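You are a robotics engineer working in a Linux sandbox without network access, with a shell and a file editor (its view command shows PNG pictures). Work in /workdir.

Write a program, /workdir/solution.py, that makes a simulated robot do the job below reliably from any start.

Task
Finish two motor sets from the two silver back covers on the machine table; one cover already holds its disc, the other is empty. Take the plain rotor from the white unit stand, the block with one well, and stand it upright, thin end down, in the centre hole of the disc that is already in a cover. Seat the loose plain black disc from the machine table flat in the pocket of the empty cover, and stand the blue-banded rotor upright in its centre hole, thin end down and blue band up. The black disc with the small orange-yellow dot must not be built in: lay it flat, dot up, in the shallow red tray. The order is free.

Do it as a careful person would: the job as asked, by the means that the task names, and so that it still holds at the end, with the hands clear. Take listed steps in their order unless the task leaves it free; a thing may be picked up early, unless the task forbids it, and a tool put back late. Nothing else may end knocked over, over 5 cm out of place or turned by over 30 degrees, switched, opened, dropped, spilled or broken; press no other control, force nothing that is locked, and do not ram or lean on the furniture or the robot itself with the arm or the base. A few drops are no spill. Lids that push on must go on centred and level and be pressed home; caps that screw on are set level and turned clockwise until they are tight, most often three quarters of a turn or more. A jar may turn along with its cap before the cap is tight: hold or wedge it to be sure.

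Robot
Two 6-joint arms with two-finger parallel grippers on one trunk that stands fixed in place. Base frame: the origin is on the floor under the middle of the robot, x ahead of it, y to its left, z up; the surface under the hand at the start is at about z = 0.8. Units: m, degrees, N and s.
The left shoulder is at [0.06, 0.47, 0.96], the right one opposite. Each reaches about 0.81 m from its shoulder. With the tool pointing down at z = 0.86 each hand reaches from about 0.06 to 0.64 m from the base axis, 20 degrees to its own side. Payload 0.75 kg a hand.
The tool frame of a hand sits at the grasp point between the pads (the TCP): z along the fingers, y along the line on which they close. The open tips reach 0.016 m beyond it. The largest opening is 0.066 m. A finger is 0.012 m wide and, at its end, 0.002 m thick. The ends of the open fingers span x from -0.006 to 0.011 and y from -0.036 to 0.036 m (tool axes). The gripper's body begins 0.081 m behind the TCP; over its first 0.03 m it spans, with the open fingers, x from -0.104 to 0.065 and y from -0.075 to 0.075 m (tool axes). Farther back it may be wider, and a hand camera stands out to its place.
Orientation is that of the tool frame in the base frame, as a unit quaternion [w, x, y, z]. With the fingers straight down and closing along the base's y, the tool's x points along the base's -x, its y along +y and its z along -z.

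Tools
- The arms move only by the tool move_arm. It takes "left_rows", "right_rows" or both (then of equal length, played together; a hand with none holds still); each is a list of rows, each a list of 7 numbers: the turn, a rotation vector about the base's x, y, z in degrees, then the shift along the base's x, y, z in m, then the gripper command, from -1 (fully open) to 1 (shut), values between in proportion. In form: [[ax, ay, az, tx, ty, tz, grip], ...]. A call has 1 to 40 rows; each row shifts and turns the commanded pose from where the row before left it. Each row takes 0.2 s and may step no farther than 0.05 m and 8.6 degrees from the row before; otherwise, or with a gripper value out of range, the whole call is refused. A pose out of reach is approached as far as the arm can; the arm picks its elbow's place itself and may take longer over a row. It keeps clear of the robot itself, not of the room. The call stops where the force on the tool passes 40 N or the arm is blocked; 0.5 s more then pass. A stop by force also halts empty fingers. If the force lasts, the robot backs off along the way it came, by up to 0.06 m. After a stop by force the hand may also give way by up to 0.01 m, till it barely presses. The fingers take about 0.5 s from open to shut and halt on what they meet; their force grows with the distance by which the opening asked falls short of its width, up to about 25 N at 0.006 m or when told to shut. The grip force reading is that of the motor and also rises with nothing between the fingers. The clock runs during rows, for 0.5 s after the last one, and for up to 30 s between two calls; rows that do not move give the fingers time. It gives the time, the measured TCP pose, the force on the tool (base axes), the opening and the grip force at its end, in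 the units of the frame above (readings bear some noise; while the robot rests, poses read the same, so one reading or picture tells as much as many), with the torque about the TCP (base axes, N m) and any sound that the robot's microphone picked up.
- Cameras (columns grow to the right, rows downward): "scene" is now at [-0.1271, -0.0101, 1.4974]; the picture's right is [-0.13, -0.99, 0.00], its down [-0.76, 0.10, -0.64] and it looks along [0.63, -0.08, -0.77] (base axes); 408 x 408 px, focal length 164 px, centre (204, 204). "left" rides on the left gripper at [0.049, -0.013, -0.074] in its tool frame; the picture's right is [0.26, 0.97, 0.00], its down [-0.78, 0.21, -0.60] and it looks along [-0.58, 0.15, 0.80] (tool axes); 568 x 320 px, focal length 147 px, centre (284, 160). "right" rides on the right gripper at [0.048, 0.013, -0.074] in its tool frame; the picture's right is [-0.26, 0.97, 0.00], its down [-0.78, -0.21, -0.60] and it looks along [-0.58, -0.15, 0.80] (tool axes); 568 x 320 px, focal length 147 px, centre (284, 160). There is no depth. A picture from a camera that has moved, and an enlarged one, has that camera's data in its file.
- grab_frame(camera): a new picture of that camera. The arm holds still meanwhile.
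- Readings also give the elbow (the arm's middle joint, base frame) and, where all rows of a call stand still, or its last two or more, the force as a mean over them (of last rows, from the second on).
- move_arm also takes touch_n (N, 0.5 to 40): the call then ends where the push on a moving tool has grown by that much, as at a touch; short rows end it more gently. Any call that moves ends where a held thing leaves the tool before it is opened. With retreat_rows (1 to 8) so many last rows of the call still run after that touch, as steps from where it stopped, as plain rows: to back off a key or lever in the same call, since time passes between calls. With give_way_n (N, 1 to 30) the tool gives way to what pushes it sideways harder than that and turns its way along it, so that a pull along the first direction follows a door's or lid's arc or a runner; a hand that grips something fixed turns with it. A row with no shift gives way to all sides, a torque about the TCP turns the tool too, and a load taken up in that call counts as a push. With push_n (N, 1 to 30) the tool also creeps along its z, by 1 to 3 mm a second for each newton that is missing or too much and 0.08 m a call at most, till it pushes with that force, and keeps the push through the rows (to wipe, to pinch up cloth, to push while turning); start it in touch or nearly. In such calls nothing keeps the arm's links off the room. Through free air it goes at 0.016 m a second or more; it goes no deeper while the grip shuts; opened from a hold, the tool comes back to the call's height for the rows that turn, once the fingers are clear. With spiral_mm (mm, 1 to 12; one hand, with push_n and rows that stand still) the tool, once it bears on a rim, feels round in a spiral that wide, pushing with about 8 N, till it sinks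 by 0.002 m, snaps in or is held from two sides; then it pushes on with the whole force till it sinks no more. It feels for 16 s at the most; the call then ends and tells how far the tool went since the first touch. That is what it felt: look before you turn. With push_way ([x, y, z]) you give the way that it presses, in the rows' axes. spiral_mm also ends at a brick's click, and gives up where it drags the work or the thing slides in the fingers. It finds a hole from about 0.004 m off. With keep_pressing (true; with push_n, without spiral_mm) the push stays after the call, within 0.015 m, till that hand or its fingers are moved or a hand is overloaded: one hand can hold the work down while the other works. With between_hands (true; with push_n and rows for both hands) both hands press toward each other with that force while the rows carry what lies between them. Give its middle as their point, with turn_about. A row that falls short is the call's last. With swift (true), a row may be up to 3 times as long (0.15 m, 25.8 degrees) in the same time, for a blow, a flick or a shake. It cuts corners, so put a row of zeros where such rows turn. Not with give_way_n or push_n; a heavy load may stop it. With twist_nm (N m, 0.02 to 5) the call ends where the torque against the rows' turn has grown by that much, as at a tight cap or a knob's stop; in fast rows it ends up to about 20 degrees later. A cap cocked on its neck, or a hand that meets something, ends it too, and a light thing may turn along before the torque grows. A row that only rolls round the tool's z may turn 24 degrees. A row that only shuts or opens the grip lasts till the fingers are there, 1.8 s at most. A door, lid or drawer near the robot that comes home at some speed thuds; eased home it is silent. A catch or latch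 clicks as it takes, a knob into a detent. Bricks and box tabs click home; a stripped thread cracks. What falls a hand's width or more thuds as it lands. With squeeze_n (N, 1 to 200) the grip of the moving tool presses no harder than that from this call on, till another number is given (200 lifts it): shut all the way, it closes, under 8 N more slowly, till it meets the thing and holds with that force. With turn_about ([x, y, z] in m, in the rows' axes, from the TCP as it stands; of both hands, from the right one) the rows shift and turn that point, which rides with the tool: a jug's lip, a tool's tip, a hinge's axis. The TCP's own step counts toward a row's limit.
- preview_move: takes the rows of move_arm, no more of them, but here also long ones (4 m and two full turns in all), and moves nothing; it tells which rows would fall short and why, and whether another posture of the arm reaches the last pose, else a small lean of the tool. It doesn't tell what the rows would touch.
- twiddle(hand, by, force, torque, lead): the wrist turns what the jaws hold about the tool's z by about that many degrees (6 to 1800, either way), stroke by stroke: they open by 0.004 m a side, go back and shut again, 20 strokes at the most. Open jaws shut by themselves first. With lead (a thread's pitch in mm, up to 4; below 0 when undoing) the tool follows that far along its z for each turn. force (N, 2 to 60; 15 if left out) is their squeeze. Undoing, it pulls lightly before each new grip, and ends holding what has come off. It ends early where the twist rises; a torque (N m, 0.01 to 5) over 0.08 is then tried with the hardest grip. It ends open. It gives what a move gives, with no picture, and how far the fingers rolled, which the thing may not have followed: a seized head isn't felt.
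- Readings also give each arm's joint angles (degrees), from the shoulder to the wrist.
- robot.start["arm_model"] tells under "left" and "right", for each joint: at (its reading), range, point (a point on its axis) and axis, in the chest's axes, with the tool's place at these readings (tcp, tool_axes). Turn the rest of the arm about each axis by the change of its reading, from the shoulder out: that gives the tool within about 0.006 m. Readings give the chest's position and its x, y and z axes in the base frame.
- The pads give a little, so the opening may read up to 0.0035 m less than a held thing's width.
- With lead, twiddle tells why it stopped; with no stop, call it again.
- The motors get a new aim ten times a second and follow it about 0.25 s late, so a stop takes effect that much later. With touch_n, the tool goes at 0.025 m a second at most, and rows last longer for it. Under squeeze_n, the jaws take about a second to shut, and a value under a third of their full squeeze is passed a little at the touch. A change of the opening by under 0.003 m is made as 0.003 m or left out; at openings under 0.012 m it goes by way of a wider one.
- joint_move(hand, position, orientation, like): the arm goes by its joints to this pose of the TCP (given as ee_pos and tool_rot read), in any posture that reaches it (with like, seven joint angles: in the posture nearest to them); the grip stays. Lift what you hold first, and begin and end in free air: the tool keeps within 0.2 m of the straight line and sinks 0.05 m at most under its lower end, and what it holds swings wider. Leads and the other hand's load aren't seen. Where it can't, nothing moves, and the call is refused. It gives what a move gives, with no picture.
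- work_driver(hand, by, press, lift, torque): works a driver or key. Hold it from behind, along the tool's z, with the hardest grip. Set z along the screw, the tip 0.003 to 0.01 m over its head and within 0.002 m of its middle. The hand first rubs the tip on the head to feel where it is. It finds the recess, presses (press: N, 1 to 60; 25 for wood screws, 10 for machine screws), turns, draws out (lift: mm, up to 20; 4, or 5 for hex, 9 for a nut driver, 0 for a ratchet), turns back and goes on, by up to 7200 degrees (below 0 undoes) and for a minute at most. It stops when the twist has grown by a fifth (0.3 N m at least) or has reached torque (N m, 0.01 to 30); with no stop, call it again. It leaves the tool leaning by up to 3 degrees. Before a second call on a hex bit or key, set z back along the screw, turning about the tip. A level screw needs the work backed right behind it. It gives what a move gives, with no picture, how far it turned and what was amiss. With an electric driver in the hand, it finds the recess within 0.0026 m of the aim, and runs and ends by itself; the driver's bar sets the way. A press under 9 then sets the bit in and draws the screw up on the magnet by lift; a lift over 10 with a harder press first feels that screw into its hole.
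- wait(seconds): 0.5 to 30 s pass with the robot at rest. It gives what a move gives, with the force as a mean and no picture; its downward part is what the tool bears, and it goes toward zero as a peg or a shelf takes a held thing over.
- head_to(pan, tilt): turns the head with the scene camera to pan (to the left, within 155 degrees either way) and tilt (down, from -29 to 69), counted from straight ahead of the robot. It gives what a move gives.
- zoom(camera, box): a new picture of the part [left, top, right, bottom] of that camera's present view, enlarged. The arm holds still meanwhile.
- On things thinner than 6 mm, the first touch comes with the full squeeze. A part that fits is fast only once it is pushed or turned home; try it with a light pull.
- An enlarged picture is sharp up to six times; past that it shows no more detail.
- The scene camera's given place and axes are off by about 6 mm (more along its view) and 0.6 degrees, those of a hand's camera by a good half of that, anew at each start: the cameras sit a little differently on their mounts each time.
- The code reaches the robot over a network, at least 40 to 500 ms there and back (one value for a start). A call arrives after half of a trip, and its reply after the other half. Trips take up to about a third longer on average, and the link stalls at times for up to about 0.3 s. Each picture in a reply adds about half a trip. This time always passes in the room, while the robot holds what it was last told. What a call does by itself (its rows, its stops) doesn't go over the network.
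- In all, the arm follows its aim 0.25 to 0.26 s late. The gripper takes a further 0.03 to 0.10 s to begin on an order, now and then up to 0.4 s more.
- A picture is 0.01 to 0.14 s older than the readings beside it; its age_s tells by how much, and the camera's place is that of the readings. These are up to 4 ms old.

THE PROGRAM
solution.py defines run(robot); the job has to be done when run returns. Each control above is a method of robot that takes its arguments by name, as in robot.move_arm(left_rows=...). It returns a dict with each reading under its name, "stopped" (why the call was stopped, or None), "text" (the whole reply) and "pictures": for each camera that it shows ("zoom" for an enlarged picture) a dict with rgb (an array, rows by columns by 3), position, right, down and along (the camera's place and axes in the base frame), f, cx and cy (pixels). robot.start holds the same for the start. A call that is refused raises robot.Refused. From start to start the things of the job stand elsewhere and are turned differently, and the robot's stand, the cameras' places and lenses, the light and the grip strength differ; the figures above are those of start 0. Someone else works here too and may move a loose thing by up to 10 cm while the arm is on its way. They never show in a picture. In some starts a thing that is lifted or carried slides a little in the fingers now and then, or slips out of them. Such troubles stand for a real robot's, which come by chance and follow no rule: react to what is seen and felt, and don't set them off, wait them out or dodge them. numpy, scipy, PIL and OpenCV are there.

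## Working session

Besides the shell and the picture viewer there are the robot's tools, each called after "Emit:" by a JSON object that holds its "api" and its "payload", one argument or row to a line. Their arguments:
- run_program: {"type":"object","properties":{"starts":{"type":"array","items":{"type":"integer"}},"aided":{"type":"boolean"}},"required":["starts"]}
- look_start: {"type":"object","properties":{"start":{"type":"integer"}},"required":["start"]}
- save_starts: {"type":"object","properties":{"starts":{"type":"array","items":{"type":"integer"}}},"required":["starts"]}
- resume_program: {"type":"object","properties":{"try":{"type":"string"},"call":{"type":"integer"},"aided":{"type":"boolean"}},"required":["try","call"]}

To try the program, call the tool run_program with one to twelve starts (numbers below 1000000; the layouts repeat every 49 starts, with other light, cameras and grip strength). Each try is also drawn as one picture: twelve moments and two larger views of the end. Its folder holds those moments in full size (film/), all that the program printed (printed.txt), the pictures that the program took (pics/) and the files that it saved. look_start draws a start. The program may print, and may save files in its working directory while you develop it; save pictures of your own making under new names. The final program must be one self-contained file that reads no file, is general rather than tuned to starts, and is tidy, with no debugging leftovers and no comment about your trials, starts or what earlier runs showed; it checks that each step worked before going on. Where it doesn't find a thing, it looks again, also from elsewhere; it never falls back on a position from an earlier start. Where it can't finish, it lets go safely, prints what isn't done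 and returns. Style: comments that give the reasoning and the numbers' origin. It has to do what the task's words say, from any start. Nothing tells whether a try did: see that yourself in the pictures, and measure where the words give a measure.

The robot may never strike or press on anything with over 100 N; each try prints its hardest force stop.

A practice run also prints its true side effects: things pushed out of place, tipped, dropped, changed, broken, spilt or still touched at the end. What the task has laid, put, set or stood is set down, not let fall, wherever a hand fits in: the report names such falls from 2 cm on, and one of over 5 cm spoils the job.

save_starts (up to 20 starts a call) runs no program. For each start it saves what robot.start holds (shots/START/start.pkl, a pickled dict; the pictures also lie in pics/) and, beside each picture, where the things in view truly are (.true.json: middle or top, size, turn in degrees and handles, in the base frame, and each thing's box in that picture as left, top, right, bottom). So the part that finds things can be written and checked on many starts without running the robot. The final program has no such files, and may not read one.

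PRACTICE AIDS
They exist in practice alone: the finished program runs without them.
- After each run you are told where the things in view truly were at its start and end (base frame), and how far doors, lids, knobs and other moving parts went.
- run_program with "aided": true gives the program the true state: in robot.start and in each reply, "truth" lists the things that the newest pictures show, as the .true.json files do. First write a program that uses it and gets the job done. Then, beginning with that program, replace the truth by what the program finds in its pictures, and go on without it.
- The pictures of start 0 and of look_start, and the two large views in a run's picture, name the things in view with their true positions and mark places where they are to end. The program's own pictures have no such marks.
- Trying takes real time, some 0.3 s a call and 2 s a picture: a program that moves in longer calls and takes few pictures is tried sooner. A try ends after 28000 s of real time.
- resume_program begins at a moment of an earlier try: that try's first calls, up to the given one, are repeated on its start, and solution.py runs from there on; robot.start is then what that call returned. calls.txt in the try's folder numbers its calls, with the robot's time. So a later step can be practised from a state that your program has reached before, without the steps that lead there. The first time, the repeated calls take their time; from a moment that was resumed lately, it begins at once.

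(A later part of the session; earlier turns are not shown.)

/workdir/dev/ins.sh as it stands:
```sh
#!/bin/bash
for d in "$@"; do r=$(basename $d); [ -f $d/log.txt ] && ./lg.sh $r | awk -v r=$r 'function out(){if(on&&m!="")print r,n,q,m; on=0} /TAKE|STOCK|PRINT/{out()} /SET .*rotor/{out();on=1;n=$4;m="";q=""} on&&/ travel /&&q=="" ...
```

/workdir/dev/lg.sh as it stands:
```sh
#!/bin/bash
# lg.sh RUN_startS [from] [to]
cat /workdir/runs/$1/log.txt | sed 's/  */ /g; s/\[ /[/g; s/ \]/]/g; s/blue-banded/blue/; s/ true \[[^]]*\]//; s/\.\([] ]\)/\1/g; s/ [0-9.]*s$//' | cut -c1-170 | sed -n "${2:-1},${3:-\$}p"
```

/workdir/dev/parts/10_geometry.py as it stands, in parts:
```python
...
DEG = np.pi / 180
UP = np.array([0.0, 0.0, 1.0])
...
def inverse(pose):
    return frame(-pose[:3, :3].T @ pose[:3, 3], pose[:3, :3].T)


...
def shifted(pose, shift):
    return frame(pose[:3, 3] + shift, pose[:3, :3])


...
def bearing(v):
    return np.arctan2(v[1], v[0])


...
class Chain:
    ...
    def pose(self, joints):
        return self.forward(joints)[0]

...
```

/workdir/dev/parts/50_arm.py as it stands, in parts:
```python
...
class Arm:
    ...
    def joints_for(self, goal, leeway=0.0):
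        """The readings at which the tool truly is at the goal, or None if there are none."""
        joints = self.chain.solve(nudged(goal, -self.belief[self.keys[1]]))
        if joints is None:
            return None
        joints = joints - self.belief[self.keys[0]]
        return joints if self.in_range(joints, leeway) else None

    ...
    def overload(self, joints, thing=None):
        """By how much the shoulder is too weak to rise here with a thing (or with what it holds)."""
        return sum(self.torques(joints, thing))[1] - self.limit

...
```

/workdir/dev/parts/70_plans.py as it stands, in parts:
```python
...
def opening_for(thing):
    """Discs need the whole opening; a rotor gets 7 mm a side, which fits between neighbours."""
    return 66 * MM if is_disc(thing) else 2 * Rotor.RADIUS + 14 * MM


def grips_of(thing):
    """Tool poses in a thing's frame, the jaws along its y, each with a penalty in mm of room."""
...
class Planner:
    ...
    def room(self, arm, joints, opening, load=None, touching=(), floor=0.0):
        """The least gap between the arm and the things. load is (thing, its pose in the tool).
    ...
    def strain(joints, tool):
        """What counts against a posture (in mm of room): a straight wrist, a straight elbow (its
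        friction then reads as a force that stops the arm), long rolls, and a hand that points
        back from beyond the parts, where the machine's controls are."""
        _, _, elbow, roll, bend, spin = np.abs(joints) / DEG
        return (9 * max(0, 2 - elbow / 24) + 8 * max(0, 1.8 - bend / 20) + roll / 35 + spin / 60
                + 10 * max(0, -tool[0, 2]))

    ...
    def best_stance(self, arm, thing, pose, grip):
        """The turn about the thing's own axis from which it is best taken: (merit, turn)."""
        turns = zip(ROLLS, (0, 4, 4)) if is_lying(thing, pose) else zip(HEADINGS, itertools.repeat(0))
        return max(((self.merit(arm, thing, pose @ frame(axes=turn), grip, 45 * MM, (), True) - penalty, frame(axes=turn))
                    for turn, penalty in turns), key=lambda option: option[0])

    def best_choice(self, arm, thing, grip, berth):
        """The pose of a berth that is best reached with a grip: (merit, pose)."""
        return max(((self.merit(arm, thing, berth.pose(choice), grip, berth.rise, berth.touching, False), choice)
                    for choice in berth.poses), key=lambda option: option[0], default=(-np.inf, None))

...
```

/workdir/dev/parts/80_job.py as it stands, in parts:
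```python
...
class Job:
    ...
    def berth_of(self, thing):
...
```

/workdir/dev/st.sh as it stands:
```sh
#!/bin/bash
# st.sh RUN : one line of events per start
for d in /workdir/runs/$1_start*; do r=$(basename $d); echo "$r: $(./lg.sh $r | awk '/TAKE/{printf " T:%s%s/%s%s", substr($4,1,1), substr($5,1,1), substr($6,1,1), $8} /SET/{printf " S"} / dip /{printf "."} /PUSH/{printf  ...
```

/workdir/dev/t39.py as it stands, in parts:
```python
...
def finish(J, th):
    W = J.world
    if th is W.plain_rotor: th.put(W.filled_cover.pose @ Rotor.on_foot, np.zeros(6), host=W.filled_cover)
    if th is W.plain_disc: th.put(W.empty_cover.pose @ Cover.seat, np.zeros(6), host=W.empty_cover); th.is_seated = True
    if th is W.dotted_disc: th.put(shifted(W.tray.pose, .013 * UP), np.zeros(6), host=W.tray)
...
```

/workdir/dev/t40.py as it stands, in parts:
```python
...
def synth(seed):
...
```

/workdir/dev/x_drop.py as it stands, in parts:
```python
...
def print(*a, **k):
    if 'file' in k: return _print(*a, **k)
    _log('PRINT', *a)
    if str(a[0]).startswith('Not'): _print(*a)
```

```bash
cd /workdir/dev; cat > t52.py <<'E'
from t40 import *
for s in map(int,sys.argv[1:]):
    J,rng,off,put=synth(s); W=J.world; P=J.planner; finish(J,W.plain_rotor); finish(J,W.plain_disc); th=W.dotted_disc; b=J.berth_of(th); arm=W.arms[0]
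    print(s,'tray',W.tray.place,bearing(W.tray.pose[:3,0])/DEG,'disc',th.place)
    for g,pen in grips_of(th):
        m,ch=P.best_choice(arm,th,g,b); 
        if m==-np.inf: print('  none'); continue
        t=b.pose(ch)@g; j=arm.joints_for(t); j2=arm.joints_for(shifted(t,.045*UP))
        print('  lean %.0f take %.1f set %.1f'%(np.arccos(-g[2,2])/DEG,P.best_stance(arm,th,th.pose,g)[0],m),ch[:2,3]*1e3,(j/DEG).round(),(j2/DEG).round()[2],'over %.1f strain %.1f room %.0f'%(arm.overload(j,th),P.strain(j2,t),P.room(arm,j,opening_for(th),(th,inverse(g)),(th,*b.touching))*1e3))
E
OMP_NUM_THREADS=1 python3 t52.py 5 13 19 12 7
```

```text
5 tray [ 0.74 -0.2   0.8 ] 103.16384100580822 disc [0.41 0.01 0.81]
  none
  none
  none
  lean 35 take 12.5 set -3.5 [-21.42  -5.01] [23. 63. 38. -6. 45. 11.] 34.0 over -0.1 strain 5.5 room 13
  lean 45 take -2.2 set -0.9 [-21.42  -5.01] [ 23.  56.  56. -15.  24.  19.] 55.0 over -0.4 strain 3.5 room 5
13 tray [ 0.75 -0.18  0.8 ] 94.37257039276128 disc [0.38 0.17 0.81]
  none
  none
  none
  none
  lean 45 take -4.6 set -4.4 [-20.26 -23.61] [ 27.  62.  45. -33.  36.  48.] 44.0 over -0.1 strain 3.0 room 4
19 tray [ 0.75 -0.27  0.8 ] 21.675348965797717 disc [0.41 0.09 0.81]
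  none
  none
  none
  lean 35 take 13.3 set 0.6 [-20.44  -8.13] [ 13.  61.  43.  14.  44. -24.] 40.0 over -0.2 strain 3.7 room 13
  lean 45 take -1.8 set -0.6 [-20.44  -8.13] [ 12.  55.  58.  30.  26. -40.] 57.0 over -0.5 strain 3.5 room 5
12 tray [ 0.75 -0.33  0.8 ] 64.71763905540429 disc [ 0.35 -0.01  0.81]
  none
  none
  lean 25 take 13.3 set -16.7 [-29.29 -10.5 ] [13. 63. 34. -6. 58. 15.] 29.0 over -0.2 strain 7.5 room 1
  lean 35 take 12.2 set 1.8 [-19.89   9.4 ] [ 15.  58.  48. -13.  41.  23.] 45.0 over -0.3 strain 1.7 room 4
  lean 45 take -2.3 set 1.9 [-19.89   9.4 ] [ 20.  57.  54. -42.  37.  62.] 53.0 over -0.5 strain 2.0 room 4
7 tray [ 0.75 -0.24  0.8 ] 81.29155546550929 disc [0.39 0.03 0.81]
  none
  none
  none
  lean 35 take 12.7 set -9.9 [-25.08 -18.42] [ 22.  62.  41. -17.  46.  30.] 38.0 over -0.2 strain 4.7 room 2
  lean 45 take -2.1 set 0.0 [-25.08 -18.42] [ 26.  62.  45. -42.  44.  64.] 44.0 over -0.2 strain 3.6 room 5
```

Emit:
{"api": "run_program", "payload": {
  "starts": [62,66,67,69,71,50,54,55,83,87],
  "aided": true
}}

```text
start 62: the program ran to its end; ended at 254 s after 168 calls; force stops 0; side effects: none; picture: runs/033_start62/film.png
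truly, at the start (base frame, m): rotor middle [0.477, 0.015, 0.912], turned -90.0 degrees; inertia disc bore top [0.415, 0.18, 0.798], turned -102.0 degrees; inertia disc middle [0.323, -0.206, 0.804], turned -137.0 degrees; back cover pocket top [0.45, -0.129, 0.813], turned 98.0 degrees; blue banded rotor middle [0.455, -0.303, 0.82], turned -90.0 degrees; inertia disc bore top [0.323, -0.206, 0.785], turned 46.0 degrees; test disc middle [0.333, -0.07, 0.806], turned -96.0 degrees; red reject tray top [0.721, -0.269, 0.803], turned -12.0 degrees; inertia disc middle [0.415, 0.18, 0.817], turned -90.0 degrees; white unit stand middle [0.477, 0.015, 0.834], turned -90.0 degrees; back cover middle [0.415, 0.18, 0.812], turned -90.0 degrees; arbor press ram middle [0.66, -0.5, 1.123], slid to 0.0 (shut 0.0, open 0.039); bench scale middle [0.41, -0.5, 0.809], turned -90.0 degrees; press power switch middle [0.576, 0.2, 0.844], turned to 90.0 degrees (shut 0.0, open 90.0); bench scale tare button middle [0.324, -0.555, 0.819], slid to -0.0 (shut 0.0, open 0.002); back cover middle [0.45, -0.129, 0.812], turned 100.0 degrees
truly, at the end (base frame, m): rotor middle [0.415, 0.179, 0.88], turned -98.0 degrees; inertia disc bore top [0.415, 0.18, 0.798], turned -102.0 degrees; inertia disc middle [0.451, -0.128, 0.817], turned -141.0 degrees; back cover pocket top [0.451, -0.128, 0.813], turned 98.0 degrees; blue banded rotor middle [0.452, -0.128, 0.88], turned 84.0 degrees; inertia disc bore top [0.451, -0.128, 0.798], turned 42.0 degrees; test disc middle [0.698, -0.264, 0.81], turned -36.0 degrees; red reject tray top [0.721, -0.269, 0.803], turned -12.0 degrees; bench scale middle [0.41, -0.5, 0.809], turned -90.0 degrees; bench scale tare button middle [0.324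, -0.555, 0.819], slid to -0.0 (shut 0.0, open 0.002); arbor press ram middle [0.66, -0.5, 1.123], slid to 0.0 (shut 0.0, open 0.039); gauge measure button middle [0.345, -0.718, 0.842], slid to -0.0 (shut 0.0, open 0.004); inertia disc middle [0.415, 0.18, 0.817], turned -90.0 degrees; back cover middle [0.414, 0.179, 0.812], turned -91.0 degrees; counter reset button middle [0.572, 0.25, 0.839], slid to -0.0 (shut 0.0, open 0.004); gauge probe middle [0.4, -0.794, 0.955], slid to -0.0 (shut 0.0, open 0.06)
truly, parts that move: arbor press ram slides from 0 (shut) to 39 (open) mm: 0 at the start, 0 to 0 on the way, 0 at the end; press power switch turns from 0 (shut) to 90 (open) degrees: 90 at the start, 90 to 90 on the way, 90 at the end; bench scale tare button slides from 0 (shut) to 2 (open) mm: -0 at the start, -0 to -0 on the way, -0 at the end; red emergency stop slides from 0 (shut) to 8 (open) mm: 0 at the start, 0 to 0 on the way, 0 at the end; gauge measure button slides from 0 (shut) to 4 (open) mm: -0 at the start, -0 to -0 on the way, -0 at the end; counter reset button slides from 0 (shut) to 4 (open) mm: -0 at the start, -0 to -0 on the way, -0 at the end; gauge probe slides from 0 (shut) to 60 (open) mm: -0 at the start, -0 to -0 on the way, -0 at the end; index button slides from 0 (shut) to 4 (open) mm: -0 at the start, -0 to -0 on the way, -0 at the end

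start 66: the program ran to its end; ended at 363 s after 180 calls; force stops 0; side effects: none; picture: runs/033_start66/film.png
truly, at the start (base frame, m): rotor middle [0.477, 0.065, 0.912], turned -90.0 degrees; inertia disc bore top [0.415, 0.23, 0.798], turned -102.0 degrees; inertia disc middle [0.315, -0.169, 0.804], turned -174.0 degrees; back cover pocket top [0.466, -0.154, 0.813], turned 106.0 degrees; blue banded rotor middle [0.455, -0.253, 0.82], turned -90.0 degrees; inertia disc bore top [0.315, -0.169, 0.785], turned 9.0 degrees; test disc middle [0.339, 0.125, 0.806], turned -109.0 degrees; red reject tray top [0.709, -0.255, 0.803], turned 159.0 degrees; back cover middle [0.466, -0.154, 0.812], turned 108.0 degrees; top drawer middle [0.436, 0.626, 0.637], slid to 0.0 (shut 0.0, open 0.34); bench scale middle [0.41, -0.45, 0.809], turned -90.0 degrees; white unit stand middle [0.477, 0.065, 0.834], turned -90.0 degrees; bench scale tare button middle [0.324, -0.505, 0.819], slid to -0.0 (shut 0.0, open 0.002); arbor press ram middle [0.66, -0.45, 1.123], slid to 0.0 (shut 0.0, open 0.039)
truly, at the end (base frame, m): rotor middle [0.416, 0.23, 0.88], turned -92.0 degrees; inertia disc bore top [0.415, 0.23, 0.798], turned -102.0 degrees; inertia disc middle [0.467, -0.156, 0.817], turned -179.0 degrees; back cover pocket top [0.467, -0.156, 0.813], turned 106.0 degrees; blue banded rotor middle [0.468, -0.156, 0.88], turned 17.0 degrees; inertia disc bore top [0.467, -0.156, 0.798], turned 4.0 degrees; test disc middle [0.687, -0.247, 0.81], turned -173.0 degrees; red reject tray top [0.709, -0.255, 0.803], turned 159.0 degrees; bench scale tare button middle [0.324, -0.505, 0.819], slid to -0.0 (shut 0.0, open 0.002); bench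 scale middle [0.41, -0.45, 0.809], turned -90.0 degrees; gauge measure button middle [0.345, -0.668, 0.842], slid to -0.0 (shut 0.0, open 0.004); inertia disc middle [0.415, 0.23, 0.817], turned -90.0 degrees; gauge probe middle [0.4, -0.744, 0.955], slid to -0.0 (shut 0.0, open 0.06); back cover middle [0.415, 0.23, 0.812], turned -90.0 degrees; arbor press ram middle [0.66, -0.45, 1.123], slid to 0.0 (shut 0.0, open 0.039); press power switch middle [0.576, 0.25, 0.844], turned to 90.0 degrees (shut 0.0, open 90.0)
truly, parts that move: top drawer slides from 0 (shut) to 340 (open) mm: 0 at the start, 0 to 0 on the way, 0 at the end; bench scale tare button slides from 0 (shut) to 2 (open) mm: -0 at the start, -0 to -0 on the way, -0 at the end; arbor press ram slides from 0 (shut) to 39 (open) mm: 0 at the start, 0 to 0 on the way, 0 at the end; gauge measure button slides from 0 (shut) to 4 (open) mm: -0 at the start, -0 to -0 on the way, -0 at the end; gauge probe slides from 0 (shut) to 60 (open) mm: -0 at the start, -0 to -0 on the way, -0 at the end; arbor press lever turns from 0 (shut) to 90 (open) degrees: -0 at the start, -0 to -0 on the way, -0 at the end; press power switch turns from 0 (shut) to 90 (open) degrees: 90 at the start, 90 to 90 on the way, 90 at the end; index button slides from 0 (shut) to 4 (open) mm: -0 at the start, -0 to -0 on the way, -0 at the end
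the right arm stopped: stopped in row 6 (right hand): the held thing left the tool; the commanded pose is now the measured one
the blue-banded rotor is not in the fingers, which read 0 mm

start 67: the program ran to its end; ended at 317 s after 195 calls; force stops 0; side effects: none; picture: runs/033_start67/film.png
truly, at the start (base frame, m): rotor middle [0.527, 0.065, 0.912], turned -90.0 degrees; inertia disc bore top [0.465, 0.23, 0.798], turned -102.0 degrees; inertia disc middle [0.35, -0.11, 0.804], turned 96.0 degrees; back cover pocket top [0.495, -0.075, 0.813], turned 20.0 degrees; blue banded rotor middle [0.505, -0.253, 0.82], turned -90.0 degrees; inertia disc bore top [0.35, -0.11, 0.785], turned -81.0 degrees; test disc middle [0.399, 0.072, 0.806], turned -80.0 degrees; red reject tray top [0.698, -0.262, 0.803], turned -20.0 degrees; bench scale middle [0.46, -0.45, 0.809], turned -90.0 degrees; back cover middle [0.495, -0.075, 0.812], turned 22.0 degrees; bench scale tare button middle [0.374, -0.505, 0.819], slid to -0.0 (shut 0.0, open 0.002); arbor press ram middle [0.71, -0.45, 1.123], slid to 0.0 (shut 0.0, open 0.039); red reject tray middle [0.698, -0.262, 0.815], turned -20.0 degrees; white unit stand middle [0.527, 0.065, 0.834], turned -90.0 degrees; arbor press lever middle [0.716, -0.495, 1.228], turned to -0.0 degrees (shut 0.0, open 90.0); top drawer middle [0.486, 0.626, 0.637], slid to 0.0 (shut 0.0, open 0.34)
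truly, at the end (base frame, m): rotor middle [0.465, 0.229, 0.88], turned -104.0 degrees; inertia disc bore top [0.465, 0.23, 0.798], turned -102.0 degrees; inertia disc middle [0.496, -0.076, 0.817], turned 90.0 degrees; back cover pocket top [0.496, -0.076, 0.813], turned 20.0 degrees; blue banded rotor middle [0.496, -0.075, 0.88], turned 71.0 degrees; inertia disc bore top [0.496, -0.076, 0.798], turned -87.0 degrees; test disc middle [0.675, -0.255, 0.81], turned -175.0 degrees; red reject tray top [0.698, -0.262, 0.803], turned -20.0 degrees; bench scale tare button middle [0.374, -0.505, 0.819], slid to -0.0 (shut 0.0, open 0.002); bench scale middle [0.46, -0.45, 0.809], turned -90.0 degrees; gauge measure button middle [0.395, -0.668, 0.842], slid to -0.0 (shut 0.0, open 0.004); inertia disc middle [0.465, 0.23, 0.817], turned -90.0 degrees; back cover middle [0.465, 0.23, 0.812], turned -90.0 degrees; back button middle [0.622, 0.4, 0.839], slid to -0.0 (shut 0.0, open 0.004); arbor press ram middle [0.71, -0.45, 1.123], slid to 0.0 (shut 0.0, open 0.039); press power switch middle [0.626, 0.25, 0.844], turned to 90.0 degrees (shut 0.0, open 90.0)
truly, parts that move: bench scale tare button slides from 0 (shut) to 2 (open) mm: -0 at the start, -0 to -0 on the way, -0 at the end; arbor press ram slides from 0 (shut) to 39 (open) mm: 0 at the start, 0 to 0 on the way, 0 at the end; arbor press lever turns from 0 (shut) to 90 (open) degrees: -0 at the start, -0 to -0 on the way, -0 at the end; top drawer slides from 0 (shut) to 340 (open) mm: 0 at the start, 0 to 0 on the way, 0 at the end; gauge measure button slides from 0 (shut) to 4 (open) mm: -0 at the start, -0 to -0 on the way, -0 at the end; gauge probe slides from 0 (shut) to 60 (open) mm: -0 at the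 start, -0 to -0 on the way, -0 at the end; back button slides from 0 (shut) to 4 (open) mm: -0 at the start, -0 to -0 on the way, -0 at the end; index button slides from 0 (shut) to 4 (open) mm: -0 at the start, -0 to -0 on the way, -0 at the end
the right arm stopped: stopped in row 6 (right hand): the held thing left the tool; the commanded pose is now the measured one
the blue-banded rotor is not in the fingers, which read 0 mm

start 69: the program ran to its end; ended at 250 s after 148 calls; force stops 0; side effects: none; picture: runs/033_start69/film.png
truly, at the start (base frame, m): rotor middle [0.477, 0.065, 0.912], turned -90.0 degrees; inertia disc bore top [0.415, 0.23, 0.798], turned -102.0 degrees; inertia disc middle [0.315, -0.074, 0.804], turned 95.0 degrees; back cover pocket top [0.477, -0.085, 0.813], turned -16.0 degrees; blue banded rotor middle [0.455, -0.252, 0.82], turned -90.0 degrees; inertia disc bore top [0.315, -0.074, 0.785], turned -82.0 degrees; test disc middle [0.361, 0.119, 0.806], turned -10.0 degrees; red reject tray top [0.701, -0.228, 0.803], turned 139.0 degrees; back cover middle [0.477, -0.085, 0.812], turned -14.0 degrees; index button middle [0.572, 0.45, 0.839], slid to -0.0 (shut 0.0, open 0.004); top drawer middle [0.436, 0.626, 0.637], slid to 0.0 (shut 0.0, open 0.34); back button middle [0.572, 0.4, 0.839], slid to -0.0 (shut 0.0, open 0.004); bench scale middle [0.41, -0.45, 0.809], turned -90.0 degrees; white unit stand middle [0.477, 0.065, 0.834], turned -90.0 degrees; bench scale tare button middle [0.324, -0.505, 0.819], slid to -0.0 (shut 0.0, open 0.002); press button middle [0.572, 0.35, 0.839], slid to -0.0 (shut 0.0, open 0.004)
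truly, at the end (base frame, m): rotor middle [0.415, 0.229, 0.88], turned 175.0 degrees; inertia disc bore top [0.415, 0.23, 0.798], turned -102.0 degrees; inertia disc middle [0.477, -0.084, 0.817], turned 80.0 degrees; back cover pocket top [0.476, -0.084, 0.813], turned -17.0 degrees; blue banded rotor middle [0.477, -0.085, 0.88], turned 69.0 degrees; inertia disc bore top [0.477, -0.084, 0.798], turned -97.0 degrees; test disc middle [0.697, -0.228, 0.81], turned -27.0 degrees; red reject tray top [0.701, -0.228, 0.803], turned 139.0 degrees; bench scale tare button middle [0.324, -0.505, 0.819], slid to -0.0 (shut 0.0, open 0.002); bench scale middle [0.41, -0.45, 0.809], turned -90.0 degrees; gauge measure button middle [0.345, -0.668, 0.842], slid to -0.0 (shut 0.0, open 0.004); index button middle [0.572, 0.45, 0.839], slid to -0.0 (shut 0.0, open 0.004); back button middle [0.572, 0.4, 0.839], slid to -0.0 (shut 0.0, open 0.004); inertia disc middle [0.415, 0.23, 0.817], turned -90.0 degrees; back cover middle [0.415, 0.23, 0.812], turned -90.0 degrees; press button middle [0.572, 0.35, 0.839], slid to -0.0 (shut 0.0, open 0.004)
truly, parts that move: index button slides from 0 (shut) to 4 (open) mm: -0 at the start, -0 to -0 on the way, -0 at the end; top drawer slides from 0 (shut) to 340 (open) mm: 0 at the start, 0 to 0 on the way, 0 at the end; back button slides from 0 (shut) to 4 (open) mm: -0 at the start, -0 to -0 on the way, -0 at the end; bench scale tare button slides from 0 (shut) to 2 (open) mm: -0 at the start, -0 to -0 on the way, -0 at the end; press button slides from 0 (shut) to 4 (open) mm: -0 at the start, -0 to -0 on the way, -0 at the end; gauge measure button slides from 0 (shut) to 4 (open) mm: -0 at the start, -0 to -0 on the way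, -0 at the end; gauge probe slides from 0 (shut) to 60 (open) mm: -0 at the start, -0 to -0 on the way, -0 at the end; arbor press ram slides from 0 (shut) to 39 (open) mm: 0 at the start, 0 to 0 on the way, 0 at the end

start 71: the program ran to its end; ended at 249 s after 156 calls; force stops 0; side effects: none; picture: runs/033_start71/film.png
truly, at the start (base frame, m): rotor middle [0.527, 0.065, 0.912], turned -90.0 degrees; inertia disc bore top [0.465, 0.23, 0.798], turned -102.0 degrees; inertia disc middle [0.366, -0.19, 0.804], turned -171.0 degrees; back cover pocket top [0.505, -0.141, 0.813], turned 81.0 degrees; blue banded rotor middle [0.505, -0.253, 0.82], turned -90.0 degrees; inertia disc bore top [0.366, -0.19, 0.785], turned 12.0 degrees; test disc middle [0.375, -0.034, 0.806], turned 27.0 degrees; red reject tray top [0.733, -0.23, 0.803], turned 61.0 degrees; back cover middle [0.505, -0.141, 0.812], turned 83.0 degrees; bench scale middle [0.46, -0.45, 0.809], turned -90.0 degrees; bench scale tare button middle [0.374, -0.505, 0.819], slid to -0.0 (shut 0.0, open 0.002); arbor press ram middle [0.71, -0.45, 1.123], slid to 0.0 (shut 0.0, open 0.039); top drawer middle [0.486, 0.626, 0.637], slid to 0.0 (shut 0.0, open 0.34); back button middle [0.622, 0.4, 0.839], slid to -0.0 (shut 0.0, open 0.004); arbor press lever middle [0.716, -0.495, 1.228], turned to -0.0 degrees (shut 0.0, open 90.0); red reject tray middle [0.733, -0.23, 0.815], turned 61.0 degrees
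truly, at the end (base frame, m): rotor middle [0.464, 0.23, 0.88], turned -180.0 degrees; inertia disc bore top [0.463, 0.23, 0.798], turned -102.0 degrees; inertia disc middle [0.505, -0.141, 0.817], turned -177.0 degrees; back cover pocket top [0.505, -0.141, 0.813], turned 81.0 degrees; blue banded rotor middle [0.505, -0.14, 0.88], turned 68.0 degrees; inertia disc bore top [0.505, -0.141, 0.798], turned 6.0 degrees; test disc middle [0.703, -0.241, 0.81], turned 38.0 degrees; red reject tray top [0.732, -0.23, 0.803], turned 61.0 degrees; bench scale tare button middle [0.374, -0.505, 0.819], slid to -0.0 (shut 0.0, open 0.002); bench scale middle [0.46, -0.45, 0.809], turned -90.0 degrees; gauge measure button middle [0.395, -0.668, 0.842], slid to -0.0 (shut 0.0, open 0.004); inertia disc middle [0.463, 0.23, 0.817], turned -90.0 degrees; back cover middle [0.463, 0.23, 0.812], turned -90.0 degrees; back button middle [0.622, 0.4, 0.839], slid to -0.0 (shut 0.0, open 0.004); arbor press ram middle [0.71, -0.45, 1.123], slid to 0.0 (shut 0.0, open 0.039); back cover middle [0.505, -0.141, 0.812], turned 83.0 degrees
truly, parts that move: bench scale tare button slides from 0 (shut) to 2 (open) mm: -0 at the start, -0 to -0 on the way, -0 at the end; arbor press ram slides from 0 (shut) to 39 (open) mm: 0 at the start, 0 to 0 on the way, 0 at the end; top drawer slides from 0 (shut) to 340 (open) mm: 0 at the start, 0 to 0 on the way, 0 at the end; back button slides from 0 (shut) to 4 (open) mm: -0 at the start, -0 to -0 on the way, -0 at the end; arbor press lever turns from 0 (shut) to 90 (open) degrees: -0 at the start, -0 to -0 on the way, -0 at the end; gauge measure button slides from 0 (shut) to 4 (open) mm: -0 at the start, -0 to -0 on the way, -0 at the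 end; gauge probe slides from 0 (shut) to 60 (open) mm: -0 at the start, -0 to -0 on the way, -0 at the end; index button slides from 0 (shut) to 4 (open) mm: -0 at the start, -0 to -0 on the way, -0 at the end

start 50: the program ran to its end; ended at 337 s after 180 calls; force stops 3, the hardest at 40 N; side effects: none; picture: runs/033_start50/film.png
truly, at the start (base frame, m): rotor middle [0.477, 0.015, 0.912], turned -90.0 degrees; inertia disc bore top [0.415, 0.18, 0.798], turned -102.0 degrees; inertia disc middle [0.308, -0.147, 0.804], turned 114.0 degrees; back cover pocket top [0.461, -0.1, 0.813], turned 173.0 degrees; blue banded rotor middle [0.455, -0.302, 0.82], turned -90.0 degrees; inertia disc bore top [0.308, -0.147, 0.785], turned -63.0 degrees; test disc middle [0.323, 0.053, 0.806], turned 171.0 degrees; red reject tray top [0.742, -0.263, 0.803], turned 2.0 degrees; arbor press ram middle [0.66, -0.5, 1.123], slid to 0.0 (shut 0.0, open 0.039); bench scale middle [0.41, -0.5, 0.809], turned -90.0 degrees; bench scale tare button middle [0.324, -0.555, 0.819], slid to -0.0 (shut 0.0, open 0.002); arbor press lever middle [0.666, -0.545, 1.228], turned to -0.0 degrees (shut 0.0, open 90.0); top drawer middle [0.436, 0.576, 0.637], slid to 0.0 (shut 0.0, open 0.34); back cover middle [0.461, -0.1, 0.812], turned 175.0 degrees; white unit stand middle [0.477, 0.015, 0.834], turned -90.0 degrees
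truly, at the end (base frame, m): rotor middle [0.417, 0.179, 0.88], turned -170.0 degrees; inertia disc bore top [0.416, 0.179, 0.798], turned -102.0 degrees; inertia disc middle [0.464, -0.1, 0.817], turned 130.0 degrees; back cover pocket top [0.463, -0.101, 0.813], turned 173.0 degrees; blue banded rotor middle [0.464, -0.101, 0.88], turned 37.0 degrees; inertia disc bore top [0.464, -0.1, 0.798], turned -47.0 degrees; test disc middle [0.717, -0.265, 0.81], turned 135.0 degrees; red reject tray top [0.742, -0.263, 0.803], turned 2.0 degrees; bench scale middle [0.41, -0.5, 0.809], turned -90.0 degrees; bench scale tare button middle [0.324, -0.555, 0.819], slid to -0.0 (shut 0.0, open 0.002); arbor press ram middle [0.66, -0.5, 1.123], slid to 0.0 (shut 0.0, open 0.039); gauge measure button middle [0.345, -0.718, 0.842], slid to -0.0 (shut 0.0, open 0.004); inertia disc middle [0.416, 0.179, 0.817], turned -90.0 degrees; back cover middle [0.416, 0.179, 0.812], turned -90.0 degrees; gauge probe middle [0.4, -0.794, 0.955], slid to -0.0 (shut 0.0, open 0.06); arbor press lever middle [0.666, -0.545, 1.228], turned to -0.0 degrees (shut 0.0, open 90.0)
truly, parts that move: arbor press ram slides from 0 (shut) to 39 (open) mm: 0 at the start, 0 to 0 on the way, 0 at the end; bench scale tare button slides from 0 (shut) to 2 (open) mm: -0 at the start, -0 to -0 on the way, -0 at the end; arbor press lever turns from 0 (shut) to 90 (open) degrees: -0 at the start, -0 to -0 on the way, -0 at the end; top drawer slides from 0 (shut) to 340 (open) mm: 0 at the start, 0 to 0 on the way, 0 at the end; gauge measure button slides from 0 (shut) to 4 (open) mm: -0 at the start, -0 to -0 on the way, -0 at the end; gauge probe slides from 0 (shut) to 60 (open) mm: -0 at the start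, -0 to -0 on the way, -0 at the end; press power switch turns from 0 (shut) to 90 (open) degrees: 90 at the start, 90 to 90 on the way, 90 at the end; index button slides from 0 (shut) to 4 (open) mm: -0 at the start, -0 to -0 on the way, -0 at the end
the right arm stopped: stopped in row 3 (right hand): the force on the tool passed its limit at 40 N (the readings are from after the stop); the commanded pose is now the measured one
the right arm stopped: stopped in row 3 (right hand): the force on the tool passed its limit at 40 N (the readings are from after the stop); the commanded pose is now the measured one
the right arm stopped: stopped in row 4 (right hand): the force on the tool passed its limit at 40 N (the readings are from after the stop); the commanded pose is now the measured one
the right camera does not show the blue-banded rotor where it should be

start 54: the program ran to its end; ended at 383 s after 220 calls; force stops 0; side effects: none; picture: runs/033_start54/film.png
truly, at the start (base frame, m): rotor middle [0.527, 0.015, 0.912], turned -90.0 degrees; inertia disc bore top [0.465, 0.18, 0.798], turned -102.0 degrees; inertia disc middle [0.352, -0.256, 0.804], turned -44.0 degrees; back cover pocket top [0.52, -0.155, 0.813], turned 84.0 degrees; blue banded rotor middle [0.505, -0.302, 0.82], turned -90.0 degrees; inertia disc bore top [0.352, -0.256, 0.785], turned 139.0 degrees; test disc middle [0.419, -0.114, 0.806], turned -130.0 degrees; red reject tray top [0.72, -0.264, 0.803], turned 16.0 degrees; bench scale middle [0.46, -0.5, 0.809], turned -90.0 degrees; bench scale tare button middle [0.374, -0.555, 0.819], slid to -0.0 (shut 0.0, open 0.002); back cover middle [0.52, -0.155, 0.812], turned 86.0 degrees; arbor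 press ram middle [0.71, -0.5, 1.123], slid to 0.0 (shut 0.0, open 0.039); top drawer middle [0.486, 0.576, 0.637], slid to 0.0 (shut 0.0, open 0.34)
truly, at the end (base frame, m): rotor middle [0.467, 0.178, 0.88], turned -173.0 degrees; inertia disc bore top [0.466, 0.179, 0.798], turned -101.0 degrees; inertia disc middle [0.52, -0.154, 0.817], turned -42.0 degrees; back cover pocket top [0.52, -0.155, 0.813], turned 84.0 degrees; blue banded rotor middle [0.52, -0.154, 0.88], turned 70.0 degrees; inertia disc bore top [0.52, -0.154, 0.798], turned 141.0 degrees; test disc middle [0.698, -0.269, 0.81], turned 148.0 degrees; red reject tray top [0.72, -0.264, 0.803], turned 16.0 degrees; bench scale tare button middle [0.374, -0.555, 0.819], slid to -0.0 (shut 0.0, open 0.002); bench scale middle [0.46, -0.5, 0.809], turned -90.0 degrees; gauge measure button middle [0.395, -0.718, 0.842], slid to -0.0 (shut 0.0, open 0.004); inertia disc middle [0.466, 0.179, 0.817], turned -89.0 degrees; back cover middle [0.466, 0.179, 0.812], turned -89.0 degrees; arbor press ram middle [0.71, -0.5, 1.123], slid to 0.0 (shut 0.0, open 0.039); back cover middle [0.52, -0.155, 0.812], turned 86.0 degrees; press power switch middle [0.626, 0.2, 0.844], turned to 90.0 degrees (shut 0.0, open 90.0)
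truly, parts that move: bench scale tare button slides from 0 (shut) to 2 (open) mm: -0 at the start, -0 to -0 on the way, -0 at the end; arbor press ram slides from 0 (shut) to 39 (open) mm: 0 at the start, 0 to 0 on the way, 0 at the end; top drawer slides from 0 (shut) to 340 (open) mm: 0 at the start, 0 to 0 on the way, 0 at the end; gauge measure button slides from 0 (shut) to 4 (open) mm: -0 at the start, -0 to -0 on the way, -0 at the end; gauge probe slides from 0 (shut) to 60 (open) mm: -0 at the start, -0 to -0 on the way, -0 at the end; arbor press lever turns from 0 (shut) to 90 (open) degrees: -0 at the start, -0 to -0 on the way, -0 at the end; index button slides from 0 (shut) to 4 (open) mm: -0 at the start, -0 to -0 on the way, -0 at the end; back button slides from 0 (shut) to 4 (open) mm: -0 at the start, -0 to -0 on the way, -0 at the end
the rotor does not go home
the right arm stopped: stopped in row 11 (right hand): the held thing left the tool; the commanded pose is now the measured one
the dotted disc is not in the fingers, which read 0 mm

start 55: the program ran to its end; ended at 221 s after 149 calls; force stops 0; side effects: none; picture: runs/033_start55/film.png
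truly, at the start (base frame, m): rotor middle [0.477, 0.065, 0.912], turned -90.0 degrees; inertia disc bore top [0.415, 0.23, 0.798], turned -102.0 degrees; inertia disc middle [0.33, -0.059, 0.804], turned 14.0 degrees; back cover pocket top [0.453, -0.163, 0.813], turned 14.0 degrees; blue banded rotor middle [0.455, -0.253, 0.82], turned -90.0 degrees; inertia disc bore top [0.33, -0.059, 0.785], turned -163.0 degrees; test disc middle [0.328, 0.056, 0.806], turned -58.0 degrees; red reject tray top [0.687, -0.192, 0.803], turned 2.0 degrees; back cover middle [0.453, -0.163, 0.812], turned 16.0 degrees; white unit stand middle [0.477, 0.065, 0.834], turned -90.0 degrees; bench scale middle [0.41, -0.45, 0.809], turned -90.0 degrees; green rack middle [0.595, 0.01, 0.811], turned -90.0 degrees; top drawer middle [0.436, 0.626, 0.637], slid to 0.0 (shut 0.0, open 0.34); bench scale tare button middle [0.324, -0.505, 0.819], slid to -0.0 (shut 0.0, open 0.002); red reject tray middle [0.687, -0.192, 0.815], turned 2.0 degrees; inertia disc middle [0.415, 0.23, 0.817], turned -90.0 degrees
truly, at the end (base frame, m): rotor middle [0.415, 0.229, 0.88], turned -106.0 degrees; inertia disc bore top [0.415, 0.23, 0.798], turned -102.0 degrees; inertia disc middle [0.454, -0.163, 0.817], turned -4.0 degrees; back cover pocket top [0.454, -0.163, 0.813], turned 14.0 degrees; blue banded rotor middle [0.455, -0.163, 0.88], turned 83.0 degrees; inertia disc bore top [0.454, -0.163, 0.798], turned 179.0 degrees; test disc middle [0.664, -0.193, 0.81], turned -87.0 degrees; red reject tray top [0.687, -0.192, 0.803], turned 2.0 degrees; bench scale tare button middle [0.324, -0.505, 0.819], slid to -0.0 (shut 0.0, open 0.002); bench scale middle [0.41, -0.45, 0.809], turned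 -90.0 degrees; gauge measure button middle [0.345, -0.668, 0.842], slid to -0.0 (shut 0.0, open 0.004); inertia disc middle [0.415, 0.23, 0.817], turned -90.0 degrees; gauge probe middle [0.4, -0.744, 0.955], slid to -0.0 (shut 0.0, open 0.06); back cover middle [0.415, 0.23, 0.812], turned -90.0 degrees; arbor press ram middle [0.66, -0.45, 1.123], slid to 0.0 (shut 0.0, open 0.039); press power switch middle [0.576, 0.25, 0.844], turned to 90.0 degrees (shut 0.0, open 90.0)
truly, parts that move: top drawer slides from 0 (shut) to 340 (open) mm: 0 at the start, 0 to 0 on the way, 0 at the end; bench scale tare button slides from 0 (shut) to 2 (open) mm: -0 at the start, -0 to -0 on the way, -0 at the end; gauge measure button slides from 0 (shut) to 4 (open) mm: -0 at the start, -0 to -0 on the way, -0 at the end; gauge probe slides from 0 (shut) to 60 (open) mm: -0 at the start, -0 to -0 on the way, -0 at the end; arbor press ram slides from 0 (shut) to 39 (open) mm: 0 at the start, 0 to 0 on the way, 0 at the end; arbor press lever turns from 0 (shut) to 90 (open) degrees: -0 at the start, -0 to -0 on the way, -0 at the end; press power switch turns from 0 (shut) to 90 (open) degrees: 90 at the start, 90 to 90 on the way, 90 at the end; index button slides from 0 (shut) to 4 (open) mm: -0 at the start, -0 to -0 on the way, -0 at the end

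start 83: the program ran to its end; ended at 347 s after 176 calls; force stops 0; side effects: none; picture: runs/033_start83/film.png
truly, at the start (base frame, m): rotor middle [0.477, 0.115, 0.912], turned -90.0 degrees; inertia disc bore top [0.415, 0.28, 0.798], turned -102.0 degrees; inertia disc middle [0.298, -0.075, 0.804], turned 8.0 degrees; back cover pocket top [0.442, -0.028, 0.813], turned 153.0 degrees; blue banded rotor middle [0.455, -0.202, 0.82], turned -90.0 degrees; inertia disc bore top [0.298, -0.075, 0.785], turned -169.0 degrees; test disc middle [0.336, 0.149, 0.806], turned -34.0 degrees; red reject tray top [0.66, -0.22, 0.803], turned -6.0 degrees; back cover middle [0.442, -0.028, 0.812], turned 155.0 degrees; white unit stand middle [0.477, 0.115, 0.834], turned -90.0 degrees; bench scale middle [0.41, -0.4, 0.809], turned -90.0 degrees; green rack middle [0.595, 0.06, 0.811], turned -90.0 degrees; bench scale tare button middle [0.324, -0.455, 0.819], slid to -0.0 (shut 0.0, open 0.002); red reject tray middle [0.66, -0.22, 0.815], turned -6.0 degrees; arbor press ram middle [0.66, -0.4, 1.123], slid to 0.0 (shut 0.0, open 0.039); top drawer middle [0.436, 0.676, 0.637], slid to 0.0 (shut 0.0, open 0.34)
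truly, at the end (base frame, m): rotor middle [0.416, 0.28, 0.88], turned -114.0 degrees; inertia disc bore top [0.415, 0.28, 0.798], turned -102.0 degrees; inertia disc middle [0.444, -0.03, 0.817], turned -8.0 degrees; back cover pocket top [0.443, -0.03, 0.813], turned 152.0 degrees; blue banded rotor middle [0.444, -0.03, 0.88], turned 130.0 degrees; inertia disc bore top [0.444, -0.03, 0.798], turned 175.0 degrees; test disc middle [0.682, -0.201, 0.81], turned -78.0 degrees; red reject tray top [0.66, -0.22, 0.803], turned -6.0 degrees; bench scale tare button middle [0.324, -0.455, 0.819], slid to -0.0 (shut 0.0, open 0.002); bench scale middle [0.41, -0.4, 0.809], turned -90.0 degrees; gauge measure button middle [0.345, -0.618, 0.842], slid to -0.0 (shut 0.0, open 0.004); gauge probe middle [0.4, -0.694, 0.955], slid to -0.0 (shut 0.0, open 0.06); inertia disc middle [0.415, 0.28, 0.817], turned -90.0 degrees; back cover middle [0.415, 0.28, 0.812], turned -90.0 degrees; arbor press ram middle [0.66, -0.4, 1.123], slid to 0.0 (shut 0.0, open 0.039); press power switch middle [0.576, 0.3, 0.844], turned to 90.0 degrees (shut 0.0, open 90.0)
truly, parts that move: bench scale tare button slides from 0 (shut) to 2 (open) mm: -0 at the start, -0 to -0 on the way, -0 at the end; arbor press ram slides from 0 (shut) to 39 (open) mm: 0 at the start, 0 to 0 on the way, 0 at the end; top drawer slides from 0 (shut) to 340 (open) mm: 0 at the start, 0 to 0 on the way, 0 at the end; gauge measure button slides from 0 (shut) to 4 (open) mm: -0 at the start, -0 to -0 on the way, -0 at the end; gauge probe slides from 0 (shut) to 60 (open) mm: -0 at the start, -0 to -0 on the way, -0 at the end; arbor press lever turns from 0 (shut) to 90 (open) degrees: -0 at the start, -0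 to -0 on the way, -0 at the end; gauge air valve turns from 0 (shut) to 90 (open) degrees: 0 at the start, 0 to 0 on the way, 0 at the end; press power switch turns from 0 (shut) to 90 (open) degrees: 90 at the start, 90 to 90 on the way, 90 at the end
the right camera does not show the blue-banded rotor where it should be

start 87: the program ran to its end; ended at 294 s after 175 calls; force stops 0; side effects: none; picture: runs/033_start87/film.png
truly, at the start (base frame, m): rotor middle [0.477, 0.065, 0.912], turned -90.0 degrees; inertia disc bore top [0.415, 0.23, 0.798], turned -102.0 degrees; inertia disc middle [0.342, -0.17, 0.804], turned -3.0 degrees; back cover pocket top [0.465, -0.066, 0.813], turned 171.0 degrees; blue banded rotor middle [0.455, -0.253, 0.82], turned -90.0 degrees; inertia disc bore top [0.342, -0.17, 0.785], turned 180.0 degrees; test disc middle [0.303, -0.013, 0.806], turned 156.0 degrees; red reject tray top [0.748, -0.252, 0.803], turned 74.0 degrees; bench scale middle [0.41, -0.45, 0.809], turned -90.0 degrees; back cover middle [0.465, -0.066, 0.812], turned 173.0 degrees; bench scale tare button middle [0.324, -0.505, 0.819], slid to -0.0 (shut 0.0, open 0.002); top drawer middle [0.436, 0.626, 0.637], slid to 0.0 (shut 0.0, open 0.34); arbor press ram middle [0.66, -0.45, 1.123], slid to 0.0 (shut 0.0, open 0.039); white unit stand middle [0.477, 0.065, 0.834], turned -90.0 degrees; green rack middle [0.595, 0.01, 0.811], turned -90.0 degrees
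truly, at the end (base frame, m): rotor middle [0.415, 0.23, 0.88], turned 172.0 degrees; inertia disc bore top [0.415, 0.231, 0.798], turned -102.0 degrees; inertia disc middle [0.465, -0.066, 0.817], turned -3.0 degrees; back cover pocket top [0.465, -0.067, 0.813], turned 171.0 degrees; blue banded rotor middle [0.466, -0.066, 0.88], turned 82.0 degrees; inertia disc bore top [0.465, -0.066, 0.798], turned 180.0 degrees; test disc middle [0.718, -0.268, 0.81], turned -169.0 degrees; red reject tray top [0.747, -0.255, 0.803], turned 75.0 degrees; bench scale tare button middle [0.324, -0.505, 0.819], slid to -0.0 (shut 0.0, open 0.002); bench scale middle [0.41, -0.45, 0.809], turned -90.0 degrees; gauge measure button middle [0.345, -0.668, 0.842], slid to -0.0 (shut 0.0, open 0.004); inertia disc middle [0.415, 0.231, 0.817], turned -90.0 degrees; back cover middle [0.414, 0.23, 0.812], turned -90.0 degrees; gauge probe middle [0.4, -0.744, 0.955], slid to -0.0 (shut 0.0, open 0.06); arbor press ram middle [0.66, -0.45, 1.123], slid to 0.0 (shut 0.0, open 0.039); press power switch middle [0.576, 0.25, 0.844], turned to 90.0 degrees (shut 0.0, open 90.0)
truly, parts that move: bench scale tare button slides from 0 (shut) to 2 (open) mm: -0 at the start, -0 to -0 on the way, -0 at the end; top drawer slides from 0 (shut) to 340 (open) mm: 0 at the start, 0 to 0 on the way, 0 at the end; arbor press ram slides from 0 (shut) to 39 (open) mm: 0 at the start, 0 to 0 on the way, 0 at the end; gauge measure button slides from 0 (shut) to 4 (open) mm: -0 at the start, -0 to -0 on the way, -0 at the end; gauge probe slides from 0 (shut) to 60 (open) mm: -0 at the start, -0 to -0 on the way, -0 at the end; arbor press lever turns from 0 (shut) to 90 (open) degrees: -0 at the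 start, -0 to -0 on the way, -0 at the end; gauge air valve turns from 0 (shut) to 90 (open) degrees: 0 at the start, 0 to 0 on the way, 0 at the end; press power switch turns from 0 (shut) to 90 (open) degrees: 90 at the start, 90 to 90 on the way, 90 at the end
the right camera does not show the plain disc where it should be
```

```bash
cd /workdir/dev; ./st.sh 033; ./ins.sh ../runs/033_* | grep plain; for r in 033_start66 033_start67 032_start32; do ./lg.sh $r | grep -B6 "left the tool" | grep -v " v0" | cut -c1-120; done; ./lg.sh 033_start50 | grep -B3 -A1 "force on the tool" | grep -v " v0" | cut -c1-150
```

```text
033_start50:  | T:pr/l45 S.. T:pd/r5 S.. T:dd/r35 S ! S ! S ! S. | T:br/r55 ! | T:br/r60 S... |
033_start54:  | T:pr/l50 S... ! S.. | T:pd/r5 S.. T:dd/r35 S ! ! | T:dd/r35 S. T:br/r60 Sd.. |
033_start55:  | T:pr/l50 S.. T:pd/r15 S. T:dd/r35 S. T:br/r55 Sd.. |
033_start62:  | T:pr/l45 S... T:pd/r5 S. T:dd/r35 S.. T:br/r55 Sd... |
033_start66:  | T:pr/l45 S.. T:pd/r5 S. T:dd/r35 S. T:br/r55 Sd ! ! | T:br/r65 S.. |
033_start67:  | T:pr/l50 S.. T:pd/r15 S... PUSH T:dd/r35 S.. T:br/r65 Sd ! ! | T:br/r55 Sd... |
033_start69:  | T:pr/l45 S.. T:pd/r15 S. T:dd/r35 S.. T:br/r60 Sd... |
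033_start71:  | T:pr/l50 S.... T:pd/r5 S. T:dd/r35 S... T:br/r65 Sd.. |
033_start83:  | T:pr/l45 S.. T:pd/r15 S.. T:dd/r35 S. T:br/r60 ! | T:br/r55 S.... |
033_start87:  | T:pr/l45 S... T:pd/r5 ! | T:pd/r15 S.. T:dd/r45 S. T:br/r55 Sd.. |
033_start50 plain [23 16.8 107.1 53.7 53.7 -103.9]  H..
033_start54 plain [18.4 24.1 98.6 59.3 57.6 -109.4]  H...
033_start54 plain [18.3 22.8 100.8 61.6 56.6 -110.9]  H..
033_start55 plain [12.9 14.1 113.1 62.7 59.1 -112.9]  H..
033_start62 plain [23 14.5 110.2 57.9 49.4 -104.6]  H...
033_start66 plain [16.3 13.2 113.6 55.9 55.7 -110]  H..
033_start67 plain [11.4 21 102.3 60.8 60.3 -108.5]  H..
033_start69 plain [14.3 11.8 114.9 61 54.3 -112.7]  H..
033_start71 plain [11.8 21.5 101.6 60.2 61.8 -112.6]  H....
033_start83 plain [7.6 11.9 114.5 54.1 60.7 -116.4]  H..
033_start87 plain [13.2 13.1 113 61.2 56.8 -110.2]  H...
 260.1 c129 taken; grip error [-2.6 0 -0.2 0.5 0.1 0]
 260.1 c129 SET blue rotor
 260.1 c129 DRAG [-45 -0 -0]
 265.2 c130 line miss [1.7 -0.5 0.1 0 -0.6] F [4 2 -4] over -2.3
 267.7 c131 PRINT the right arm stopped: stopped in row 6 (right hand): the held thing left the tool; the commanded pose
 227.2 c137 jaws 0 -> 39.2
 227.2 c138 taken; grip error [-1.4 0 0.1 0.3 -0.4 -0]
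 227.2 c138 SET blue rotor
 227.2 c138 DRAG [-90 -0 -0]
 232.6 c139 line miss [1.8 -1.5 -0.5 -0.1 -0.2] F [17 9 1] over -2.5
 234.8 c140 PRINT the right arm stopped: stopped in row 6 (right hand): the held thing left the tool; the commanded pose
 194.1 c121 jaws 0 -> 39.4
 194.1 c122 taken; grip error [-1.3 -0 0.5 0.4 0.2 -0]
 194.1 c122 SET blue rotor
 194.1 c122 DRAG [-26 -15 -0]
 197.0 c123 line miss [0.7 0.1 0.2 0.1 -0.4] F [4 3 -1] over -2.3
 200.7 c124 PRINT the right arm stopped: stopped in row 14 (right hand): the held thing left the tool; the commanded pos
 201.8 c102 PRINT the right arm stopped: stopped in row 3 (right hand): the force on the tool passed its limit at 40 N (the readings are from after th
 201.8 c102 SET dotted disc
 201.8 c103 relieved q [20.5 57.4 40.7 -13.2 51.8 27.6] over -0.3 limit 10.7
 203.9 c104 PRINT the right arm stopped: stopped in row 3 (right hand): the force on the tool passed its limit at 40 N (the readings are from after th
 203.9 c104 SET dotted disc
 203.9 c105 relieved q [20.3 56 43.4 -14 50.4 27.9] over -0.4 limit 10.7
 206.3 c106 PRINT the right arm stopped: stopped in row 4 (right hand): the force on the tool passed its limit at 40 N (the readings are from after th
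 206.3 c106 SET dotted disc
```

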